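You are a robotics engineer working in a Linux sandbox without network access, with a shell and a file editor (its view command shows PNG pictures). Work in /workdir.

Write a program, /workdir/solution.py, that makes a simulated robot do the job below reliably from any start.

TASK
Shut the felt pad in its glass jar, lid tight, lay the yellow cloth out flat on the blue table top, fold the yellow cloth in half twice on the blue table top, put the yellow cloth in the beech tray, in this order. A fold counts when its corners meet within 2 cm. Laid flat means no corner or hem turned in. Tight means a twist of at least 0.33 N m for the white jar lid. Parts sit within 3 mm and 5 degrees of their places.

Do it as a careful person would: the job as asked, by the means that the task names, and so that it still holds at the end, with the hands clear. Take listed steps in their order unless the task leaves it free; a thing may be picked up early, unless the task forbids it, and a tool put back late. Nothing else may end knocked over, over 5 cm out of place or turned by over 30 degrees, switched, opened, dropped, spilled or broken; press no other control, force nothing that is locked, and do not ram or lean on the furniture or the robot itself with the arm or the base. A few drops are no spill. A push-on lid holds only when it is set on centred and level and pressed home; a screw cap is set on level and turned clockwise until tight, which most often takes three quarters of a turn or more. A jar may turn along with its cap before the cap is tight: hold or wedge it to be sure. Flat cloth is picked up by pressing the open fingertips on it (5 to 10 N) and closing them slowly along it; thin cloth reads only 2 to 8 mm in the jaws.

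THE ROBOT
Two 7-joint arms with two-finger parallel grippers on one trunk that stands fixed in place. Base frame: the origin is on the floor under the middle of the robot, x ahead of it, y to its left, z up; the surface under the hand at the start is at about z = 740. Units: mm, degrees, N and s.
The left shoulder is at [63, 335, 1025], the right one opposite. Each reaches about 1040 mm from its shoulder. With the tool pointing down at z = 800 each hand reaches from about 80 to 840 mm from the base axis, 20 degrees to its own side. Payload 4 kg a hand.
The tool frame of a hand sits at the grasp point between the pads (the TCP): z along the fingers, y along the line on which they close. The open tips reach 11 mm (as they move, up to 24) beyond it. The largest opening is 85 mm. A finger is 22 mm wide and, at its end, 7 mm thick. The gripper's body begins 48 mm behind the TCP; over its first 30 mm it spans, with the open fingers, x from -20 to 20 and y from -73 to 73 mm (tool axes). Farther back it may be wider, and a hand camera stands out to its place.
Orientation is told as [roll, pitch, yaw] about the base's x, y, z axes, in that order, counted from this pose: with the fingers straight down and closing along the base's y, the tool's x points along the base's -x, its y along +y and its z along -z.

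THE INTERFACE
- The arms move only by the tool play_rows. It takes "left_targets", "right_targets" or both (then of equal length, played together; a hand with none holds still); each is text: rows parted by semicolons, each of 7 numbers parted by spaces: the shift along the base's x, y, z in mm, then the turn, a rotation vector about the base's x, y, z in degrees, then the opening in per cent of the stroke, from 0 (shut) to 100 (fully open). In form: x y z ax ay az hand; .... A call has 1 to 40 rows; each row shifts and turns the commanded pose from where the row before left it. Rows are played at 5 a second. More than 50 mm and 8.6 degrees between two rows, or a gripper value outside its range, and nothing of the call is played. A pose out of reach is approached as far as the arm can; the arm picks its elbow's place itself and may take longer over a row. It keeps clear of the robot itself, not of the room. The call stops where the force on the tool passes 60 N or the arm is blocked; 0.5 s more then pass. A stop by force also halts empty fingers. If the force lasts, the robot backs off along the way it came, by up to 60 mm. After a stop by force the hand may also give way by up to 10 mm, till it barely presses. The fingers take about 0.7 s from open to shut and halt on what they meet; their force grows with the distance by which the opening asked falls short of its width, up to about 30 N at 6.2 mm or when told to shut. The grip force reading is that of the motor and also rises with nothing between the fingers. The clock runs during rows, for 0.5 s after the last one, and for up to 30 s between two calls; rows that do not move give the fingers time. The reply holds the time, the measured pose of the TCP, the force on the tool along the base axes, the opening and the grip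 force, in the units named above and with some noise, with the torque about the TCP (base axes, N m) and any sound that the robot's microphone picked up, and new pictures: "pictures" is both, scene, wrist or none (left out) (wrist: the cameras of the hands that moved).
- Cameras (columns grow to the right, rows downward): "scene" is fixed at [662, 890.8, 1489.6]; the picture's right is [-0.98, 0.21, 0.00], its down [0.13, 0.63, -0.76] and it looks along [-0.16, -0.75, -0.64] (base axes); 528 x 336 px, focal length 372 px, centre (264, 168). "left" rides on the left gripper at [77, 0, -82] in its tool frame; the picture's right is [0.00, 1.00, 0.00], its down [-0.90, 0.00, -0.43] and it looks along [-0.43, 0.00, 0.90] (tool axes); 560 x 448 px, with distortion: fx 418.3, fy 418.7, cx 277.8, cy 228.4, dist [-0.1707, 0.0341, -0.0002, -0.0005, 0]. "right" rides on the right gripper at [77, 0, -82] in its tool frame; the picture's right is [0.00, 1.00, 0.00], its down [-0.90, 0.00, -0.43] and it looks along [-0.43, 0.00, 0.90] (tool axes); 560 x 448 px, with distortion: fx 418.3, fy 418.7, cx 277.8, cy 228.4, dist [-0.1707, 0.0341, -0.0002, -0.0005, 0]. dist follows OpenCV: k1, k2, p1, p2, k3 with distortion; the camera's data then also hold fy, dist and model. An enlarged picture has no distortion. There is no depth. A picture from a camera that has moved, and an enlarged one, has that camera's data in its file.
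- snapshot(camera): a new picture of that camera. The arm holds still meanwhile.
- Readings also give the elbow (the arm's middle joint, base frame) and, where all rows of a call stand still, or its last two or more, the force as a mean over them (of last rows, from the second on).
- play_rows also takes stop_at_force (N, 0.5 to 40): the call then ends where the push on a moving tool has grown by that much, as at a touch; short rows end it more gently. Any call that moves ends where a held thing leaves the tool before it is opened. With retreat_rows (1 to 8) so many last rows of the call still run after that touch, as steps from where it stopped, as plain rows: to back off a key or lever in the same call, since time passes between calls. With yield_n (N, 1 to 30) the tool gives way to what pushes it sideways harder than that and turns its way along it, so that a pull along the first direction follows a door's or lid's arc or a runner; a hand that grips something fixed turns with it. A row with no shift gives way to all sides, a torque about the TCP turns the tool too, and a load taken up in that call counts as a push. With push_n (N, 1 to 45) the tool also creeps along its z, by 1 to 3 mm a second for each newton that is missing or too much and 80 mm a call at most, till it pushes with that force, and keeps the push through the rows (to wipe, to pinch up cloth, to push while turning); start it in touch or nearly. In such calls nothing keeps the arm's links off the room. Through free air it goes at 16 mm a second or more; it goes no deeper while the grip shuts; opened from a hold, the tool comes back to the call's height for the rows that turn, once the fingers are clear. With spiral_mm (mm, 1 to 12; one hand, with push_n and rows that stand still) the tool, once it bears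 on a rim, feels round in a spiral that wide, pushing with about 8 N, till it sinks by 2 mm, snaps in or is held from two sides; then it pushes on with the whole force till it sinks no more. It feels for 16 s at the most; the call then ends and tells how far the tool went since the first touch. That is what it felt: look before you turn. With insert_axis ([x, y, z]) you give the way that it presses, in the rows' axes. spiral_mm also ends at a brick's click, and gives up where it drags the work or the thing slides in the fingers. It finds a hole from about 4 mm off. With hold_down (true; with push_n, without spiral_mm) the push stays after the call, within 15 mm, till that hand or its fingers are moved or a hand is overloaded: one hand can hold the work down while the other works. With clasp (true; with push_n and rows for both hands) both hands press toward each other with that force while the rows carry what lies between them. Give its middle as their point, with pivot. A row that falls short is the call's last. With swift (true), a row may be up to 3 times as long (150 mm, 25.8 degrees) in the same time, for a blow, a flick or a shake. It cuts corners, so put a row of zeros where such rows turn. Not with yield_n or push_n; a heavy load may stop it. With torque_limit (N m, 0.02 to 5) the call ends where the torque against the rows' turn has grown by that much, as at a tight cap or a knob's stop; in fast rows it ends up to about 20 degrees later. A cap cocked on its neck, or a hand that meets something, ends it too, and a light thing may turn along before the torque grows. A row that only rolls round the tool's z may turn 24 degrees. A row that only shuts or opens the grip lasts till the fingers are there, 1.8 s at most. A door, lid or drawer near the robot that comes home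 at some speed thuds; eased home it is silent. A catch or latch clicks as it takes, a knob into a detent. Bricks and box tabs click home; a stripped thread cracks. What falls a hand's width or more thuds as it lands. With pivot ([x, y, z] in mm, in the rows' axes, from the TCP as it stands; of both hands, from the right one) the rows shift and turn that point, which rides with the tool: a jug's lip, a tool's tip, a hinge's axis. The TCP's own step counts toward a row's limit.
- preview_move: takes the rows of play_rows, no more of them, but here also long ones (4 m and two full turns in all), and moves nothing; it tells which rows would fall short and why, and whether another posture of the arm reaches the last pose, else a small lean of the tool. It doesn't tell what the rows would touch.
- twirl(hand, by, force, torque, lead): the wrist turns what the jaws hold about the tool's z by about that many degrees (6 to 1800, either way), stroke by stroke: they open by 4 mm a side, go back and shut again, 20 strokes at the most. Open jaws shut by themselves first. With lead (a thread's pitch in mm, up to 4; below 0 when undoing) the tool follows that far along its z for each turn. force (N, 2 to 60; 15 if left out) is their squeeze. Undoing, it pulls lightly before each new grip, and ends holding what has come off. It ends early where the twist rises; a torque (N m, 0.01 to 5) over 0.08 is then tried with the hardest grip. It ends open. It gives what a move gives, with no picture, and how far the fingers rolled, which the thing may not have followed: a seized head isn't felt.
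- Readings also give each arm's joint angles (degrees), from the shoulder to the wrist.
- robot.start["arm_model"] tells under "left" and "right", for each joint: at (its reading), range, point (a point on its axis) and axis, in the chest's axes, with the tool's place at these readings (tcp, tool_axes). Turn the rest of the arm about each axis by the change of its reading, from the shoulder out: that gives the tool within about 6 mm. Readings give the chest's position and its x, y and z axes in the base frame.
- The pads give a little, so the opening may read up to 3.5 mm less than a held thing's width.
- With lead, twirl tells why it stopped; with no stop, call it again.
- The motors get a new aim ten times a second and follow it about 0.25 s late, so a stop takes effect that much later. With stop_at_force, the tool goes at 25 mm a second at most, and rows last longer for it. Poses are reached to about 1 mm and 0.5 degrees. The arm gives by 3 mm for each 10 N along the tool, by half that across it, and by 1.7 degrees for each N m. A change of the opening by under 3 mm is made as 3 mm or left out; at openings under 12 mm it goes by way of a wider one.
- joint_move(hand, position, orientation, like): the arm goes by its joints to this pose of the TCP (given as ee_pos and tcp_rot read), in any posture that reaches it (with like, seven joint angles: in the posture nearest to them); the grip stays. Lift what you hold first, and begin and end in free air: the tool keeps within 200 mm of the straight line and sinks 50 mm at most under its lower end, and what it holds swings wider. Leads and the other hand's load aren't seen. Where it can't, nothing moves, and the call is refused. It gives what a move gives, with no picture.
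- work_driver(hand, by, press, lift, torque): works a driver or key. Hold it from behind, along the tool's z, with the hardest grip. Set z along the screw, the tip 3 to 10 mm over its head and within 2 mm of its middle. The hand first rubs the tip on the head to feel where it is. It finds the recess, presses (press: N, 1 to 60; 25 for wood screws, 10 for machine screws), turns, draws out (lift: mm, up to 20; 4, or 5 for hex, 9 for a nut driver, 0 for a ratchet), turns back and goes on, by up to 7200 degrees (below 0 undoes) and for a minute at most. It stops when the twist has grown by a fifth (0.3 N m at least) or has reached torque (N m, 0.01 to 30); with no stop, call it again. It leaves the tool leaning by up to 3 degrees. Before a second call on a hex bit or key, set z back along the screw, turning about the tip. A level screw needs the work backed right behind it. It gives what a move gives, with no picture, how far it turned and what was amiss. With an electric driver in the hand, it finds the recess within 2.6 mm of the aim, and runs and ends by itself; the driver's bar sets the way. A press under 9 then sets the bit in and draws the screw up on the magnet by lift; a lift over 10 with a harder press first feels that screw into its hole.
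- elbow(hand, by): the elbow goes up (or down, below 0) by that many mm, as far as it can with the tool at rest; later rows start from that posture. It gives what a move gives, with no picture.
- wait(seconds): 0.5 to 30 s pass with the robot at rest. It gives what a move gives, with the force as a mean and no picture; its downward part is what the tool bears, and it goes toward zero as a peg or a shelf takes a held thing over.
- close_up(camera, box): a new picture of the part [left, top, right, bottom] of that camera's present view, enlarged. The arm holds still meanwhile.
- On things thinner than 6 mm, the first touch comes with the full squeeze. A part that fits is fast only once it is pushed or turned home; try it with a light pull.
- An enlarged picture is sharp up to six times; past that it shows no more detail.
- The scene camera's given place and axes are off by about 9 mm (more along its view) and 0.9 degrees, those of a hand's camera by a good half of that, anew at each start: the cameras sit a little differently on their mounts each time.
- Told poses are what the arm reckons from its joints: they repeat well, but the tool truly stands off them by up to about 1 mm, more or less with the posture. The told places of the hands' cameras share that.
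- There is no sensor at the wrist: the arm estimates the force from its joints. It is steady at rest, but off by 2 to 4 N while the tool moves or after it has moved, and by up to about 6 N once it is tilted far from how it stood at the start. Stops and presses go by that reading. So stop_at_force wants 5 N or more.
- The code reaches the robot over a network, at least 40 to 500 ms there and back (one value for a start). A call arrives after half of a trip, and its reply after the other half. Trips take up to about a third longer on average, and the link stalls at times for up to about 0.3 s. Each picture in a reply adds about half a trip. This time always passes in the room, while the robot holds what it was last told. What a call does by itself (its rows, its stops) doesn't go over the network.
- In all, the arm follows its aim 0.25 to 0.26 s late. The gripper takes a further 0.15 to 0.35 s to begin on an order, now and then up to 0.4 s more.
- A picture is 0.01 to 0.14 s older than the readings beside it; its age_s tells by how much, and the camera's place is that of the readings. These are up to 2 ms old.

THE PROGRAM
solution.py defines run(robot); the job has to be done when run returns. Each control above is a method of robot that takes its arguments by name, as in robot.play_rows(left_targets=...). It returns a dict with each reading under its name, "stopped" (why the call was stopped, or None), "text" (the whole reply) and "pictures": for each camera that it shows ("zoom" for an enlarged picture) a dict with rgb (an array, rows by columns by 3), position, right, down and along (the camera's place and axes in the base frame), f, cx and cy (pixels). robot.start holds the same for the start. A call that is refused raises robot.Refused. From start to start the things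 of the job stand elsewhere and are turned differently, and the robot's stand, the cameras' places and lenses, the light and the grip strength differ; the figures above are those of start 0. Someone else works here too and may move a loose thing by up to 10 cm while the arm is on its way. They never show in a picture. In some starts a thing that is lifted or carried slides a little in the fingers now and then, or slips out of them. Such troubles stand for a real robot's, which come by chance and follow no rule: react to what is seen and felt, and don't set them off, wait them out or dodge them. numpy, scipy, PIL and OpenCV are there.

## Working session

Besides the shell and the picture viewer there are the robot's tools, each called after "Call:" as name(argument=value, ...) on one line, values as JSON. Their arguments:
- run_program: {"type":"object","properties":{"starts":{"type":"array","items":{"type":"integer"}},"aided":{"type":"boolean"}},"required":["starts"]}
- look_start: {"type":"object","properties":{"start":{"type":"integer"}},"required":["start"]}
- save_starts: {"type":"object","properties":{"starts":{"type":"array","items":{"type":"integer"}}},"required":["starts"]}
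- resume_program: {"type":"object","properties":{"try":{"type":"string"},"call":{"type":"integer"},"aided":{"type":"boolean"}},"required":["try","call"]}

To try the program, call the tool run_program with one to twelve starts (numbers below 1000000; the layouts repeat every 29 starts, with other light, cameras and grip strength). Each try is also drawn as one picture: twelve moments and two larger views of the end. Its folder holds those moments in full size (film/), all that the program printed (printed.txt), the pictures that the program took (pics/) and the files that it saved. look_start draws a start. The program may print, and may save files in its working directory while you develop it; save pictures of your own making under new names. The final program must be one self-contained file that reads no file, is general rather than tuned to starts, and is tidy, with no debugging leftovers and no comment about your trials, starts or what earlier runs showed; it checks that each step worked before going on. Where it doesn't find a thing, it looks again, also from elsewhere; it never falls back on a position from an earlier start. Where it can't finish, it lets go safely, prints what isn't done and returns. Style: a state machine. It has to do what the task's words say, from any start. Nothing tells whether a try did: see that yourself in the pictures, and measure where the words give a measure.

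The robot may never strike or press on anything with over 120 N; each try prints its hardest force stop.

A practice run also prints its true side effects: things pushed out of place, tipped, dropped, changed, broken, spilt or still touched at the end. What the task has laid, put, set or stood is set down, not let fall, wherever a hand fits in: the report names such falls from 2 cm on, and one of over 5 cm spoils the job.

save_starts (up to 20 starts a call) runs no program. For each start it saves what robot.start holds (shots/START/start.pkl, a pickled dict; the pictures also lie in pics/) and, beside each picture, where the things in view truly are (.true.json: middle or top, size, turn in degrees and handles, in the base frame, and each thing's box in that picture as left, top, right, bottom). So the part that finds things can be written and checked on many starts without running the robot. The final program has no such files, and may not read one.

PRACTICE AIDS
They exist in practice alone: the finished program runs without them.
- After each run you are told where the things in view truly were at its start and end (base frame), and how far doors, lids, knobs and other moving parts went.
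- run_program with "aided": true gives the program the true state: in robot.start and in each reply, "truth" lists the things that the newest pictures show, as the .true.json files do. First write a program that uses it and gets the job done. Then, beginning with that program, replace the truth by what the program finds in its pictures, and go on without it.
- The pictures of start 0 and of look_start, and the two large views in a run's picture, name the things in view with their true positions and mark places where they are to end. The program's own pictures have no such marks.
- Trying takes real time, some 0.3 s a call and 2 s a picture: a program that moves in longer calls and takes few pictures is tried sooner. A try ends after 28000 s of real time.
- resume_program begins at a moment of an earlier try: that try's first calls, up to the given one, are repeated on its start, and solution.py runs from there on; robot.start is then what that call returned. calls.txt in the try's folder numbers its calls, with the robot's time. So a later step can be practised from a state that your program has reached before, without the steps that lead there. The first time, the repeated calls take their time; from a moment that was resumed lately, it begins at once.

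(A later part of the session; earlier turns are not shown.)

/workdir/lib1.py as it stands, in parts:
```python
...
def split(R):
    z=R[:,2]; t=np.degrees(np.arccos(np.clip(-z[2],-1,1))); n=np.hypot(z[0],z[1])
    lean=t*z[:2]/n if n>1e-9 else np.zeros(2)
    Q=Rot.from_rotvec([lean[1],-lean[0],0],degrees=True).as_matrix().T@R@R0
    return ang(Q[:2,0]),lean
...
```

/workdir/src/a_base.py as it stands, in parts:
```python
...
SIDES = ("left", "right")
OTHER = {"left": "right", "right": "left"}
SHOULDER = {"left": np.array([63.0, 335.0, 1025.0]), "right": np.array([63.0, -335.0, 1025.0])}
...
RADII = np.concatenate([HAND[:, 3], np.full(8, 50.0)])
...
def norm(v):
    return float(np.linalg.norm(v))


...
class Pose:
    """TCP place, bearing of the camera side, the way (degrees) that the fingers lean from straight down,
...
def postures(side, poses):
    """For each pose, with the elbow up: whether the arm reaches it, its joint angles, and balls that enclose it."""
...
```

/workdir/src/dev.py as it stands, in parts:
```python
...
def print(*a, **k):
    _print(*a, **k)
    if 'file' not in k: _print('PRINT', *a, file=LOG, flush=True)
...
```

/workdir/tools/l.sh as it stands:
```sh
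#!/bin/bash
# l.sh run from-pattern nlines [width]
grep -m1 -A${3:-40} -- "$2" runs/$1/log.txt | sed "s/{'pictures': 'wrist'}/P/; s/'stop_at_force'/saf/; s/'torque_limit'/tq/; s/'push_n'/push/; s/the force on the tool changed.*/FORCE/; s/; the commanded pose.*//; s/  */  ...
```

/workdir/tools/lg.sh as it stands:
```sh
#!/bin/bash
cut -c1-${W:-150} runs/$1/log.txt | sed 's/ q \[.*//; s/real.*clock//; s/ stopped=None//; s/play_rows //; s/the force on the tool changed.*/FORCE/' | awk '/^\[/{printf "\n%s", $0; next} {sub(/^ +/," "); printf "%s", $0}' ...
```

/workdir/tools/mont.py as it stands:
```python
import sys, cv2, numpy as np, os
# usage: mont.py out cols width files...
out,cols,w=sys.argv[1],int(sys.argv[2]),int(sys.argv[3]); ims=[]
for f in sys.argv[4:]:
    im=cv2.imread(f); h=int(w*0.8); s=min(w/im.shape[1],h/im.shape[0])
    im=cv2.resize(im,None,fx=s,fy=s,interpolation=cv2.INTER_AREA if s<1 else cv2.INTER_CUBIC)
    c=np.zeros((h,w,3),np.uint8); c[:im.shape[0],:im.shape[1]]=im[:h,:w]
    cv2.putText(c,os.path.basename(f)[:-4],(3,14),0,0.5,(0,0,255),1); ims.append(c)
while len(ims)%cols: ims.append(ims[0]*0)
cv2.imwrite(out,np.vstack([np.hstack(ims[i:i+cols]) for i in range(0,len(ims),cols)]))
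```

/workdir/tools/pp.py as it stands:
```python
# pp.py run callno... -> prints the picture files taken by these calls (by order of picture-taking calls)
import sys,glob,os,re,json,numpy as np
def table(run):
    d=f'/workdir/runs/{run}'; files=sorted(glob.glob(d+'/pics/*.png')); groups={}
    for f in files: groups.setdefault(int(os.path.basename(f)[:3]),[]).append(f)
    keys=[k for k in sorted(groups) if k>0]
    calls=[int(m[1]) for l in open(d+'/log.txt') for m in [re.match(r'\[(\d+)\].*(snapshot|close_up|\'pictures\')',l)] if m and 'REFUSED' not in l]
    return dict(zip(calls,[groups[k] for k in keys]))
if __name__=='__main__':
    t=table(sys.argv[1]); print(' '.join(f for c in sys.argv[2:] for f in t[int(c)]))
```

View /workdir/out/m.png

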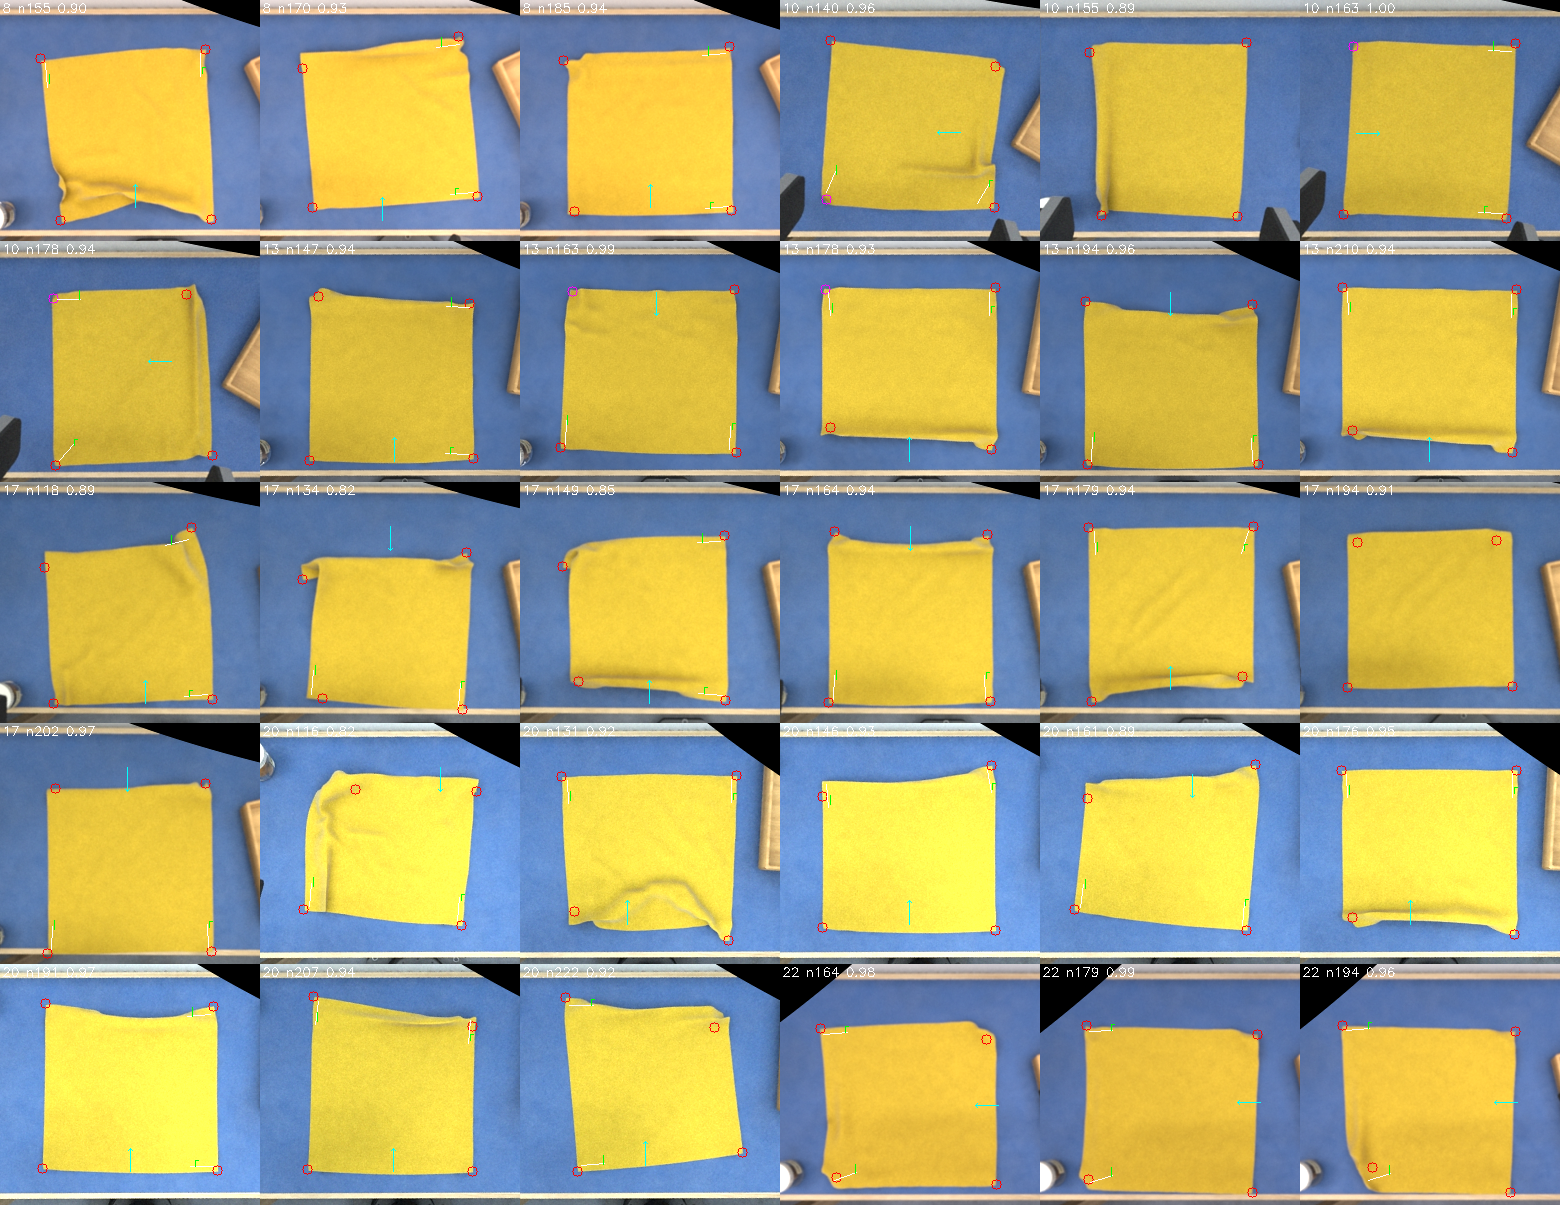

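```bash
cd /workdir && for s in 15 16; do echo == $s; grep -B4 -m1 "PRINT calibrate" runs/025_start$s/log.txt | sed 's/  */ /g'| cut -c1-330; done; echo == 7; grep -B4 -m1 "PRINT tighten" runs/025_start7/log.txt | sed 's/  */ /g'| cut -c1-330;  for s in 4 22 24; do echo == $s; grep -B6 -m1 "PRINT.*fell short" runs/025_start$s/log.txt | sed 's/  */ /g'| cut -c1-330; done; echo; grep -h " ! " runs/025_*/log.txt | sed -E 's/[0-9.]+//g; s/  */ /g' | cut -c1-150 | sort | uniq -c | sort -rn | head -20
```

```text
== 15
[22] 70.6s 13r travel<calibrate {'pictures': 'wrist'} |r [ 186.2 296.3 1066. ] h70 l[27 46] F[ 0.7 -0.9 -1.7] Mz0.03 gap 85.1/0
 ! right hand out of reach, approached as far as the arm can: row 3 (row 3: the arm would meet the other arm; short by 6.0 mm and 2.0 degrees)
[23] 71.6s 7r travel<calibrate {'pictures': 'wrist'} |r [ 186. 296.4 1065.3] h70 l[27 46] F[ 1.5 -0.4 -2.2] Mz0.12 gap 85.1/0
 ! right hand out of reach, approached as far as the arm can: row 1 (row 1: the arm would meet the robot's body; short by 21.0 mm and 7.0 degrees)
PRINT calibrate: a hand fell short of its aim
== 16
[15] 61.5s 13r travel<calibrate {'pictures': 'wrist'} |r [219.5 384.9 920.3] h19 l[24 36] F[-1.2 3.8 0. ] Mz-0.46 gap 85.1/0
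 ! right hand out of reach, approached as far as the arm can: row 10 (row 10: the arm would meet the other arm; short by 20.0 mm and 4.0 degrees)
[16] 62.7s 1r travel<calibrate {'pictures': 'wrist'} |r [219.4 384.8 920.7] h19 l[24 36] F[-1.4 4. 0.4] Mz-0.47 gap 85.1/0
 ! right hand out of reach, approached as far as the arm can: row 1 (row 1: the arm would meet the other arm; short by 19.0 mm and 4.0 degrees)
PRINT calibrate: a hand fell short of its aim
== 7
[48] 203.9s 10r release<screw_lid_on |l [383.4 303.8 899.7] h-137 l[0 0] F[-2.1 -1. -1.3] Mz0.09 gap 78.8/0
STATE tighten n=48 t=203.9 real=212
[49] 211.0s 31r travel<tighten |l [365.5 262.7 942.5] h63 l[0 0] F[-2. 0.7 -1.1] Mz0.01 gap 84.8/0
[50] joint_move swing<tighten {'hand': 'right', 'position': [349.0, 235.1, 904.8], 'orientation': [0.0, 71.0, -116.64], 'like': [63.4, 46.1, 0.0, 126.2, -0.0, -63.3, 0.0]} REFUSED it found no way there; nothing moved
PRINT tighten: joint_move was refused: it found no way there; nothing moved
== 4
[139] Nones close_up _look<flatten {'camera': 'right', 'box': [80, 19, 437, 341]}
 PLAN fold False span 266->0.0 cost 111 turn -91 way -180 edge [20 0] l[ -79 -103] cl118 tilt24 r[-345 -110] cl88 tilt0
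[140] 458.3s 24r travel<press |l [ 466.7 -278.8 903.4] h70 l[ -6 -21] F[-0.8 -2.3 1.6] Mz-0.05 gap 49.9/0 |r [ 649.4 -154.9 909.3] h41 l[1 0] F[ 1.1 1.6 -1.1] Mz0.14 gap 50.3/0
 ! left hand out of reach, approached as far as the arm can: row 19 (row 19: the arm would meet the other arm; short by 24.0 mm and 2.0 degrees)
[141] 461.6s 3r travel<press |l [ 470.6 -339.7 843.5] h73 l[ -6 -23] F[ 0. -1. 1.7] Mz-0.05 gap 49.9/0 |r [ 658.1 -143.2 831.8] h44 l[0 0] F[ 0.7 1.6 -0.7] Mz0.14 gap 50.3/0
 ! left hand out of reach, approached as far as the arm can: row 3 (row 3: the arm would meet the other arm; short by 12.0 mm and 1.0 degrees)
PRINT flatten: a hand fell short of its aim
== 22
 PULL False
 PLAN fold False span 317->0.0 cost 143 turn -8 way -180 edge [-11 -39] l[-292 -194] cl18 tilt24 r[-337 120] cl6 tilt40
[195] 650.5s 22r travel<press |l [ 647.8 -166.7 898.3] h-25 l[ 20 -10] F[ 1.8 0.1 -0.4] Mz-0.03 gap 50.0/0 |r [ 885.6 -363.4 889.5] h-39 l[ 31 -25] F[ 1. -1.2 -2.3] Mz0.06 gap 50.4/0
 ! left hand out of reach, approached as far as the arm can: row 18 (row 18: the arm would meet the other arm; short by 32.0 mm and 2.0 degrees)
[196] 652.2s 2r travel<press |l [ 651.9 -178.9 873. ] h-26 l[ 21 -11] F[ 1.1 -0.9 0.4] Mz-0.01 gap 50.0/0 |r [ 898.1 -374. 863.6] h-39 l[ 31 -25] F[ 0.5 -1.7 -1.2] Mz0.14 gap 50.4/0
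 ! left hand out of reach, approached as far as the arm can: row 1 (row 1: the arm would meet the other arm; short by 8.0 mm and 0.0 degrees)
PRINT flatten: a hand fell short of its aim
== 24
 ! right hand out of reach, approached as far as the arm can: row 1 (row 1: the arm would meet the other arm; short by 24.0 mm and 0.0 degrees) | stops so far: 1 | stopped in row 1 (left hand): the arm was blocked (arm near the other arm); the commanded pose is n
STATE stow n=157 t=500.1 real=724
[158] 500.9s 25r travel<look |r [293.1 480.2 770.3] h45 l[25 26] F[ 0. -2.6 -1.2] Mz0.01 gap 50.4/0
 ! right hand out of reach, approached as far as the arm can: row 1 (row 1: the arm would meet the other arm; short by 37.0 mm and 0.0 degrees) | stops so far: 1
[159] 502.2s 23r travel<look |r [292.8 481.1 770.8] h45 l[25 26] F[-1.3 -2.1 -1.9] Mz-0.05 gap 85.1/0
 ! right hand out of reach, approached as far as the arm can: row 1 (row 1: the arm would meet the other arm; short by 45.0 mm and 3.0 degrees) | stops so far: 1
PRINT stow: a hand fell short of its aim

     24  ! right hand out of reach, approached as far as the arm can: row (row : joint at its end ( is at the shoulder); short by mm and degrees)
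     23  ! stopped in row (left hand): the force on the tool changed by as much as was asked; the commanded pose now lies on the row's line, as far along as t
     20  ! stopped in row (left hand): the torque grew by the amount asked; the commanded pose is now the measured one
     20  ! left hand out of reach, approached as far as the arm can: row (row : the arm would meet the other arm; short by mm and degrees)
     17  ! stops so far: 
     14  ! left hand out of reach, approached as far as the arm can: row (row : joint at its end ( is at the shoulder); short by mm and degrees)
     10  ! right hand out of reach, approached as far as the arm can: row (row : the arm would meet the other arm; short by mm and degrees)
      6  ! stopped in row (right hand): the torque grew by the amount asked; the commanded pose is now the measured one
      6  ! stopped in row (right hand): the force on the tool changed by as much as was asked; the commanded pose now lies on the row's line, as far along as 
      4  ! right hand out of reach, approached as far as the arm can: row (row : the arm would meet the robot's body; short by mm and degrees)
      4  ! right hand out of reach, approached as far as the arm can: row (row : the arm would meet the other arm; short by mm and degrees) | stops so far: 
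      3  ! left hand out of reach, approached as far as the arm can: row (row : joint at its end ( is at the shoulder); short by mm and degrees) | right hand 
      2  ! the left wrist leant on something, up to N
      2  ! stopped in row (right hand): the held thing left the tool; the commanded pose is now the measured one
      1  ! the left tool went since the first touch: [-, -, ]
      1  ! the left tool went since the first touch: [-, -, -]
      1  ! the left tool went since the first touch: [-, , -] | stopped in row (left hand): it sank and bears again, or is held from two sides; the commanded 
      1  ! the left tool went since the first touch: [, -, -]
      1  ! the left tool went since the first touch: [, , -]
      1  ! stopped in row (left hand): the held thing left the tool; the commanded pose is now the measured one
```

```bash
cd /workdir && tools/l.sh 025_start24 "STATE second_fold" 32 250 | grep -v "now open\|snapshot"; grep -B2 -A1 "wrist leant" runs/025_*/log.txt | sed 's/  */ /g'| cut -c1-260; python tools/mont.py out/m.png 3 500 runs/025_start7/film/07*.png runs/025_start16/film/05*.png  $(python tools/pp.py 025_start24 152 155 | tr ' ' '\n' | grep scene | head -1); ls runs/025_start7/film
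```

```text
STATE second_fold n=137 t=455.0 real=617
[138] 456.2s 24r travel<look |r [582.5 417.9 871.4] h135 l[26 27] F[-1.5 -2.2 -0.8] Mz-0.15 gap 50.4/0
 ! right hand out of reach, approached as far as the arm can: row 2 (row 2: joint 4 at its end (1 is at the shoulder); short by 22.0 mm and 0.0 degrees)
[139] 462.0s 22r travel<look |r [416.9 -500.8 1056.5] h-25 l[0 1] F[0.9 -2. 0.6] Mz0.01 gap 85.1/0
[140] 466.6s 20r travel<look P |l [311.7 434.1 1245. ] h22 l[26 11] F[-0.6 -0.3 -3.2] Mz-0.09 gap 85.1/0
 LOOK share 0.512 whole True flat False sides [360. 185. 361. 190.] miss 6 TRUE open 0.52 top 754.0 q [[228, 527, 743], [486, 283, 746], [495, 286, 741], [230, 526, 741]] sides [355, 10, 357, 3] diag 359,353
[141] Nones close_up _look<second_fold {'camera': 'left', 'box': [118, 59, 432, 321]}
 PLAN fold True span 166->0.0 cost 82 turn -2 way -180 edge [-88 -120] l[-170 -37] cl2 tilt0 r[-164 -202] cl2 tilt24
[142] 475.2s 26r travel<press |l [481.4 530.4 831.3] h47 l[0 0] F[1.2 0. -0.1] Mz-0.17 gap 50.4/0 |r [370.3 409.1 834.3] h47 l[16 18] F[-1.4 -0.7 -0.8] Mz-0.06 gap 50.4/0
[143] 476.2s 2r press<pinch |l [482.4 531.5 773.8] h47 l[0 0] F[1.5 -1.7 -2.2] Mz0.09 gap 50.4/0 |r [371.2 411.3 776.8] h47 l[16 18] F[0.1 -1.8 -0.7] Mz0.0 gap 50.4/0
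[144] 479.1s 9r press<pinch {push: 8.0} |l [483.1 530.4 762.7] h47 l[0 0] F[-2.1 -1.8 7.8] Mz0.0 gap 50.0/2 |r [371.8 411.6 765.8] h47 l[17 18] F[-1.8 -4.8 8.6] Mz-0.05 gap 50.8/1
[145] 484.9s 8r pinch<lay_down {push: 8.0} |l [484.2 530. 766.3] h47 l[1 0] F[0.4 -3.7 9. ] Mz0.04 gap 8.5/30 |r [370.9 412.5 768.8] h47 l[17 19] F[-0.7 -1.8 7.4] Mz-0.09 gap 5.6/20
[146] 487.1s 8r follow<lay_down |l [558.4 474.2 983. ] h45 l[-1 0] F[-3. -4.2 -4. ] Mz0.19 gap 2.9/12 |r [442.7 353.4 977.5] h45 l[16 16] F[1.1 0.5 -1.7] Mz0.1 gap 5.2/19
[148] 488.6s 3r follow<lay_down |l [602.3 411. 988.1] h45 l[0 0] F[0.2 -1.2 -3.2] Mz0.05 gap 2.9/12 |r [485.6 293.2 993.2] h45 l[17 17] F[1.3 0.8 -2.2] Mz-0.05 gap 5.2/19
[150] 490.2s wait lay_down<fold {'seconds': 0.8}
[151] 493.2s 12r follow<lay_down |l [443.1 569.2 798.9] h45 l[0 0] F[-1. -3. -3.] Mz-0.11 gap 2.9/12 |r [325.7 451.9 800.2] h45 l[17 17] F[1. -1.8 -2.2] Mz0.03 gap 5.2/19
[153] 495.6s 4r follow<lay_down |l [428.6 583.8 771.6] h45 l[0 0] F[-1.1 -1.4 3.6] Mz-0.08 gap 3.2/30 |r [308.6 462.9 776.9] h45 l[25 26] F[2. 0.4 2.8] Mz0.0 gap 5.6/20
[155] 497.2s 4r release<lay_down {push: 4.0} |l [428.6 583.8 771.6] h45 l[0 0] F[-1.1 -1.3 3.4] Mz-0.08 gap 3.2/30 |r [308.5 463.1 776.6] h45 l[25 26] F[0.7 -0.3 3.6] Mz0.0 gap 5.6/20
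[156] 499.4s 8r release<lay_down {push: 4.0} |l [410.6 600.5 763.3] h45 l[0 0] F[-3.9 -3.7 5.8] Mz-0.09 gap 50.4/2 |r [293.1 480.5 767.4] h45 l[25 26] F[0.4 -2.8 3.7] Mz-0.05 gap 50.8/2
[157] 500.1s 3r release<lay_down |l [410.2 600.4 764. ] h45 l[0 0] F[-0.9 -1.1 -0.6] Mz-0.02 gap 50.0/0 |r [293.1 480.3 767.8] h45 l[26 26] F[0.7 -1.6 -0.1] Mz-0.01 gap 50.4/0
 ! right hand out of reach, approached as far as the arm can: row 1 (row 1: the arm would meet the other arm; short by 24.0 mm and 0.0 degrees) | stops so far: 1 | stopped in row 1 (left hand): the arm was blocked (arm near the other arm)
STATE stow n=157 t=500.1 real=724
[158] 500.9s 25r travel<look |r [293.1 480.2 770.3] h45 l[25 26] F[0. -2.6 -1.2] Mz0.01 gap 50.4/0
 ! right hand out of reach, approached as far as the arm can: row 1 (row 1: the arm would meet the other arm; short by 37.0 mm and 0.0 degrees) | stops so far: 1
[159] 502.2s 23r travel<look |r [292.8 481.1 770.8] h45 l[25 26] F[-1.3 -2.1 -1.9] Mz-0.05 gap 85.1/0
runs/025_start22/log.txt-[182] 607.2s 9r press<pinch {'push_n': 8.0} |l [ 691.2 -165.3 764.5] h-25 l[15 -7] F[0. 0.8 7.4] Mz0.12 gap 50.8/2 |r [ 909.4 -384.2 762.7] h-42 l[ 30 -27] F[-1.4 -1.2 7.3] Mz0.17 gap 50.8/1
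runs/025_start22/log.txt-[183] 614.4s 8r pinch<lay_down {'push_n': 8.0} |l [ 687. -178.9 767.7] h-25 l[15 -7] F[ 0.9 -0.9 8.6] Mz-0.03 gap 2.0/43 |r [ 896.8 -398.4 765.4] h-42 l[ 30 -27] F[ 0.8 -2.3 7.7] Mz0.16 gap 2.9/9
runs/025_start22/log.txt: ! the left wrist leant on something, up to 9 N
runs/025_start22/log.txt-[184] 618.4s 12r follow<lay_down |l [ 521.9 -237.8 1144. ] h-26 l[ 32 -15] F[ 2.3 -0.3 -1.7] Mz0.01 gap 2.0/43 |r [ 747.1 -454.9 1144.9] h-42 l[ 26 -24] F[ 1.2 0. -1.4] Mz-0.02 gap 2.9/8
runs/025_start22/log.txt: ! the left wrist leant on something, up to 6 N
runs/025_start22/log.txt-[185] 621.3s 7r follow<lay_down |l [ 420.5 -430.4 1148.1] h-25 l[ 2 -54] F[2.2 1.2 0.9] Mz-0.26 gap 2.0/43 |r [ 635. -667.6 1155.1] h-41 l[ 18 -16] F[-0.6 -0.9 -1.5] Mz0.11 gap 2.9/9
00_0s.png
01_16s.png
02_35s.png
03_58s.png
04_80s.png
05_100s.png
06_125s.png
07_151s.png
08_200s.png
09_236s.png
10_284s.png
11_331s.pngTraceback (most recent call last):
  File "/workdir/tools/pp.py", line 10, in <module>
    t=table(sys.argv[1]); print(' '.join(f for c in sys.argv[2:] for f in t[int(c)]))
                                ~~~~~~~~^^^^^^^^^^^^^^^^^^^^^^^^^^^^^^^^^^^^^^^^^^^^
  File "/workdir/tools/pp.py", line 10, in <genexpr>
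    t=table(sys.argv[1]); print(' '.join(f for c in sys.argv[2:] for f in t[int(c)]))
                                                                          ~^^^^^^^^
KeyError: 155
```

View /workdir/out/m.png

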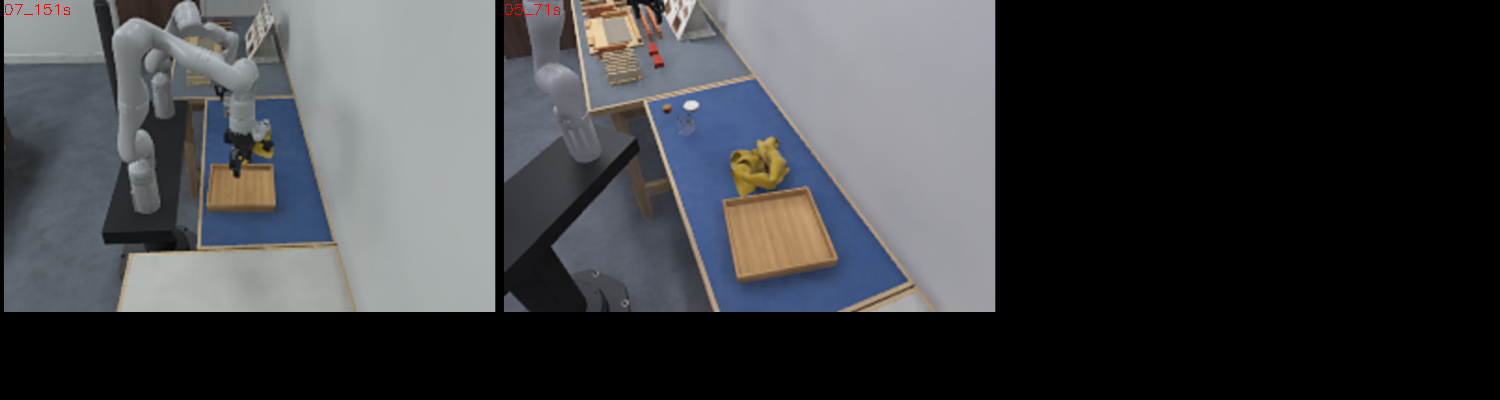

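```bash
cd /workdir && cat > tools/v10.py <<'EOF'
exec(open('/workdir/tools/v0.py').read())
import re
def P(m): return Pose(np.array(m[0].split(),float),float(m[1]),np.array(m[2].split(),float))
for f in sorted(glob.glob('/workdir/runs/02[1-9]_*/log.txt')):
    last={}; L=open(f).read().split('\n')
    for i,l in enumerate(L):
        for h,*m in re.findall(r'\|([lr]) \[([^\]]*)\] h(\S+) l\[([^\]]*)\]',l): last['left' if h=='l' else 'right']=P(m)
        if l.startswith('      !') and ('would meet' in l or 'leant' in l) and len(last)==2:
            B={s:postures(s,[last[s]])[2][0] for s in SIDES}
            D=cdist(B['left'],B['right'])-RADII[:,None]-RADII; a,b=np.unravel_index(D.argmin(),D.shape)
            pole=min((np.hypot(B[s][:,0],B[s][:,1])-RADII).min() for s in SIDES)
            sh=min((np.linalg.norm(B[s]-SHOULDER[OTHER[s]],axis=1)-RADII).min() for s in SIDES)
            print(f.split('/')[-2],L[i-1][:28].ljust(28),f'gap {D.min():.0f} balls {a},{b} pole {pole:.0f} shoulder {sh:.0f}',re.findall(r'meet the (\w+)',l),re.findall(r'row (\d+) \(',l),re.findall(r'short by ([\d.]+)',l), 'LEANT' if 'leant' in l else '')
EOF
python tools/v10.py; grep -rn "preview" runs/*/solution.py | head -3
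```

```text
021_start12 [100] 311.5s 19r travel<look gap -15 balls 14,9 pole 173 shoulder 308 ['other'] ['1'] ['16.0'] 
021_start22 [139] 477.0s 26r travel<pinc gap -30 balls 9,11 pole 144 shoulder 235 ['other', 'other'] ['23', '23'] ['22.0'] 
021_start22 [140] 479.1s 2r travel<pinch gap -30 balls 9,11 pole 146 shoulder 232 ['other', 'other'] ['2', '2'] ['12.0', '18'] 
021_start22 [141] 481.8s 5r let_go<make_ gap -38 balls 9,11 pole 145 shoulder 230 [] [] [] LEANT
021_start22 [142] 482.9s 6r let_go<make_ gap -37 balls 9,11 pole 142 shoulder 226 ['other'] ['1'] ['14.0'] LEANT
021_start22 [143] 483.9s 22r travel<look gap -38 balls 9,11 pole 142 shoulder 226 ['other'] ['1'] ['11.0'] LEANT
021_start22 [144] 488.8s 21r travel<look gap 600 balls 10,10 pole 311 shoulder 635 [] [] [] LEANT
021_start22 [176] 595.8s 37r travel<pinc gap 45 balls 9,11 pole 135 shoulder 235 ['other'] ['32'] ['29.0'] 
021_start22 [177] 597.3s 3r travel<pinch gap 41 balls 9,11 pole 133 shoulder 234 ['other'] ['1'] ['17.0'] 
021_start4 [140] 460.7s 3r release<lay_ gap 5 balls 9,10 pole 76 shoulder 77 ['other'] ['1'] ['18.0'] 
021_start4 [141] 461.6s 25r travel<look gap 3 balls 9,10 pole 76 shoulder 77 ['other'] ['1'] ['35.0'] 
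025_start15 [22] 70.6s 13r travel<calibr gap 56 balls 10,5 pole 16 shoulder 80 ['other'] ['3'] ['6.0'] 
025_start15 [23] 71.6s 7r travel<calibra gap 56 balls 10,5 pole 16 shoulder 79 ['robot'] ['1'] ['21.0'] 
025_start15 [32] 107.9s 13r travel<calib gap 56 balls 10,5 pole 16 shoulder 81 ['other'] ['3'] ['9.0'] 
025_start15 [33] 108.8s 7r travel<calibr gap 58 balls 10,5 pole 20 shoulder 82 ['robot'] ['1'] ['21.0'] 
025_start15 [42] 147.4s 13r travel<calib gap 59 balls 10,5 pole 19 shoulder 82 ['other'] ['3'] ['8.0'] 
025_start15 [43] 148.2s 7r travel<calibr gap 59 balls 10,5 pole 19 shoulder 82 ['robot'] ['1'] ['21.0'] 
025_start16 [15] 61.5s 13r travel<calibr gap 68 balls 10,9 pole 37 shoulder 70 ['other'] ['10'] ['20.0'] 
025_start16 [16] 62.7s 1r travel<calibra gap 68 balls 10,9 pole 37 shoulder 70 ['other'] ['1'] ['19.0'] 
025_start16 [25] 99.2s 12r travel<calibr gap 66 balls 10,9 pole 37 shoulder 69 ['other'] ['9'] ['24.0'] 
025_start16 [26] 100.4s 1r travel<calibr gap 67 balls 10,9 pole 37 shoulder 70 ['robot'] ['1'] ['24.0'] 
025_start16 [35] 137.8s 12r travel<calib gap 68 balls 10,9 pole 38 shoulder 71 ['other'] ['9'] ['24.0'] 
025_start16 [36] 138.9s 1r travel<calibr gap 67 balls 10,9 pole 38 shoulder 71 ['other'] ['1'] ['24.0'] 
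025_start20 [101] 326.6s 21r travel<pres gap -16 balls 4,5 pole 192 shoulder 349 ['other'] ['17'] ['23.0'] 
025_start22 [148] 495.8s 26r travel<pres gap -23 balls 9,11 pole 119 shoulder 201 ['other'] ['22'] ['26.0'] 
025_start22 [183] 614.4s 8r pinch<lay_do gap 30 balls 6,9 pole 244 shoulder 461 [] [] [] LEANT
025_start22 [184] 618.4s 12r follow<lay_ gap 48 balls 6,16 pole 176 shoulder 416 [] [] [] LEANT
025_start22 [195] 650.5s 22r travel<pres gap 33 balls 6,17 pole 239 shoulder 480 ['other'] ['18'] ['32.0'] 
025_start22 [196] 652.2s 2r travel<press gap 37 balls 6,17 pole 238 shoulder 469 ['other'] ['1'] ['8.0'] 
025_start22 [198] 656.3s 6r let_go<make_ gap 38 balls 6,17 pole 237 shoulder 470 ['other'] ['1'] ['10.0'] 
025_start22 [202] 671.8s 22r travel<pres gap 34 balls 6,17 pole 235 shoulder 469 ['other'] ['18'] ['25.0'] 
025_start22 [203] 675.4s 2r travel<press gap 39 balls 6,17 pole 235 shoulder 463 ['other'] ['1'] ['7.0'] 
025_start22 [205] 679.2s 6r let_go<make_ gap 41 balls 6,17 pole 235 shoulder 464 ['other'] ['1'] ['15.0'] 
025_start24 [91] 316.7s 12r follow<lay_d gap 56 balls 10,9 pole 64 shoulder 53 ['other'] ['2'] ['21.0'] 
025_start24 [114] 380.8s 25r travel<look gap -24 balls 10,9 pole 72 shoulder 97 ['other'] ['1'] ['41.0'] 
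025_start24 [157] 500.1s 3r release<lay_ gap 45 balls 10,9 pole 60 shoulder 49 ['other'] ['1', '1'] ['24.0'] 
025_start24 [158] 500.9s 25r travel<look gap 41 balls 10,9 pole 63 shoulder 53 ['other'] ['1'] ['37.0'] 
025_start24 [159] 502.2s 23r travel<look gap 40 balls 10,9 pole 62 shoulder 53 ['other'] ['1'] ['45.0'] 
025_start24 [161] 505.1s 6r let_go<make_ gap 43 balls 10,9 pole 62 shoulder 53 ['other'] ['1'] ['18.0'] 
025_start24 [162] 505.9s 25r travel<look gap 43 balls 10,9 pole 62 shoulder 53 ['other'] ['1'] ['40.0'] 
025_start4 [140] 458.3s 24r travel<pres gap -26 balls 9,16 pole 217 shoulder 357 ['other'] ['19'] ['24.0'] 
025_start4 [141] 461.6s 3r travel<press gap -10 balls 9,16 pole 208 shoulder 366 ['other'] ['3'] ['12.0'] 
025_start4 [143] 466.8s 6r let_go<make_ gap -7 balls 9,16 pole 209 shoulder 365 ['other'] ['1'] ['12.0'] 
025_start4 [144] 467.7s 20r travel<look gap -12 balls 9,16 pole 210 shoulder 364 ['other'] ['1'] ['37.0'] 
025_start4 [145] 469.0s 19r travel<look gap -15 balls 9,16 pole 210 shoulder 363 ['other'] ['1'] ['41.0'] 
025_start4 [147] 471.6s 6r let_go<make_ gap -9 balls 9,16 pole 211 shoulder 362 ['other'] ['1'] ['14.0'] 
025_start4 [148] 472.4s 20r travel<look gap -14 balls 9,16 pole 211 shoulder 361 ['other'] ['1'] ['25.0'] 
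025_start4 [152] 492.1s 24r travel<pres gap -12 balls 9,16 pole 235 shoulder 372 ['other'] ['20'] ['13.0'] 
025_start4 [181] 571.6s 21r travel<look gap 13 balls 9,11 pole 111 shoulder 184 ['other'] ['1'] ['15.0'] 
025_start4 [185] 589.7s 26r travel<pres gap 17 balls 9,11 pole 106 shoulder 188 ['other'] ['22'] ['8.0'] 
025_start4 [199] 622.8s 3r release<lay_ gap 13 balls 9,10 pole 110 shoulder 160 ['other'] ['3'] ['21.0'] 
025_start4 [200] 623.7s 23r travel<look gap 11 balls 9,10 pole 110 shoulder 163 ['other'] ['1'] ['21.0'] 
```

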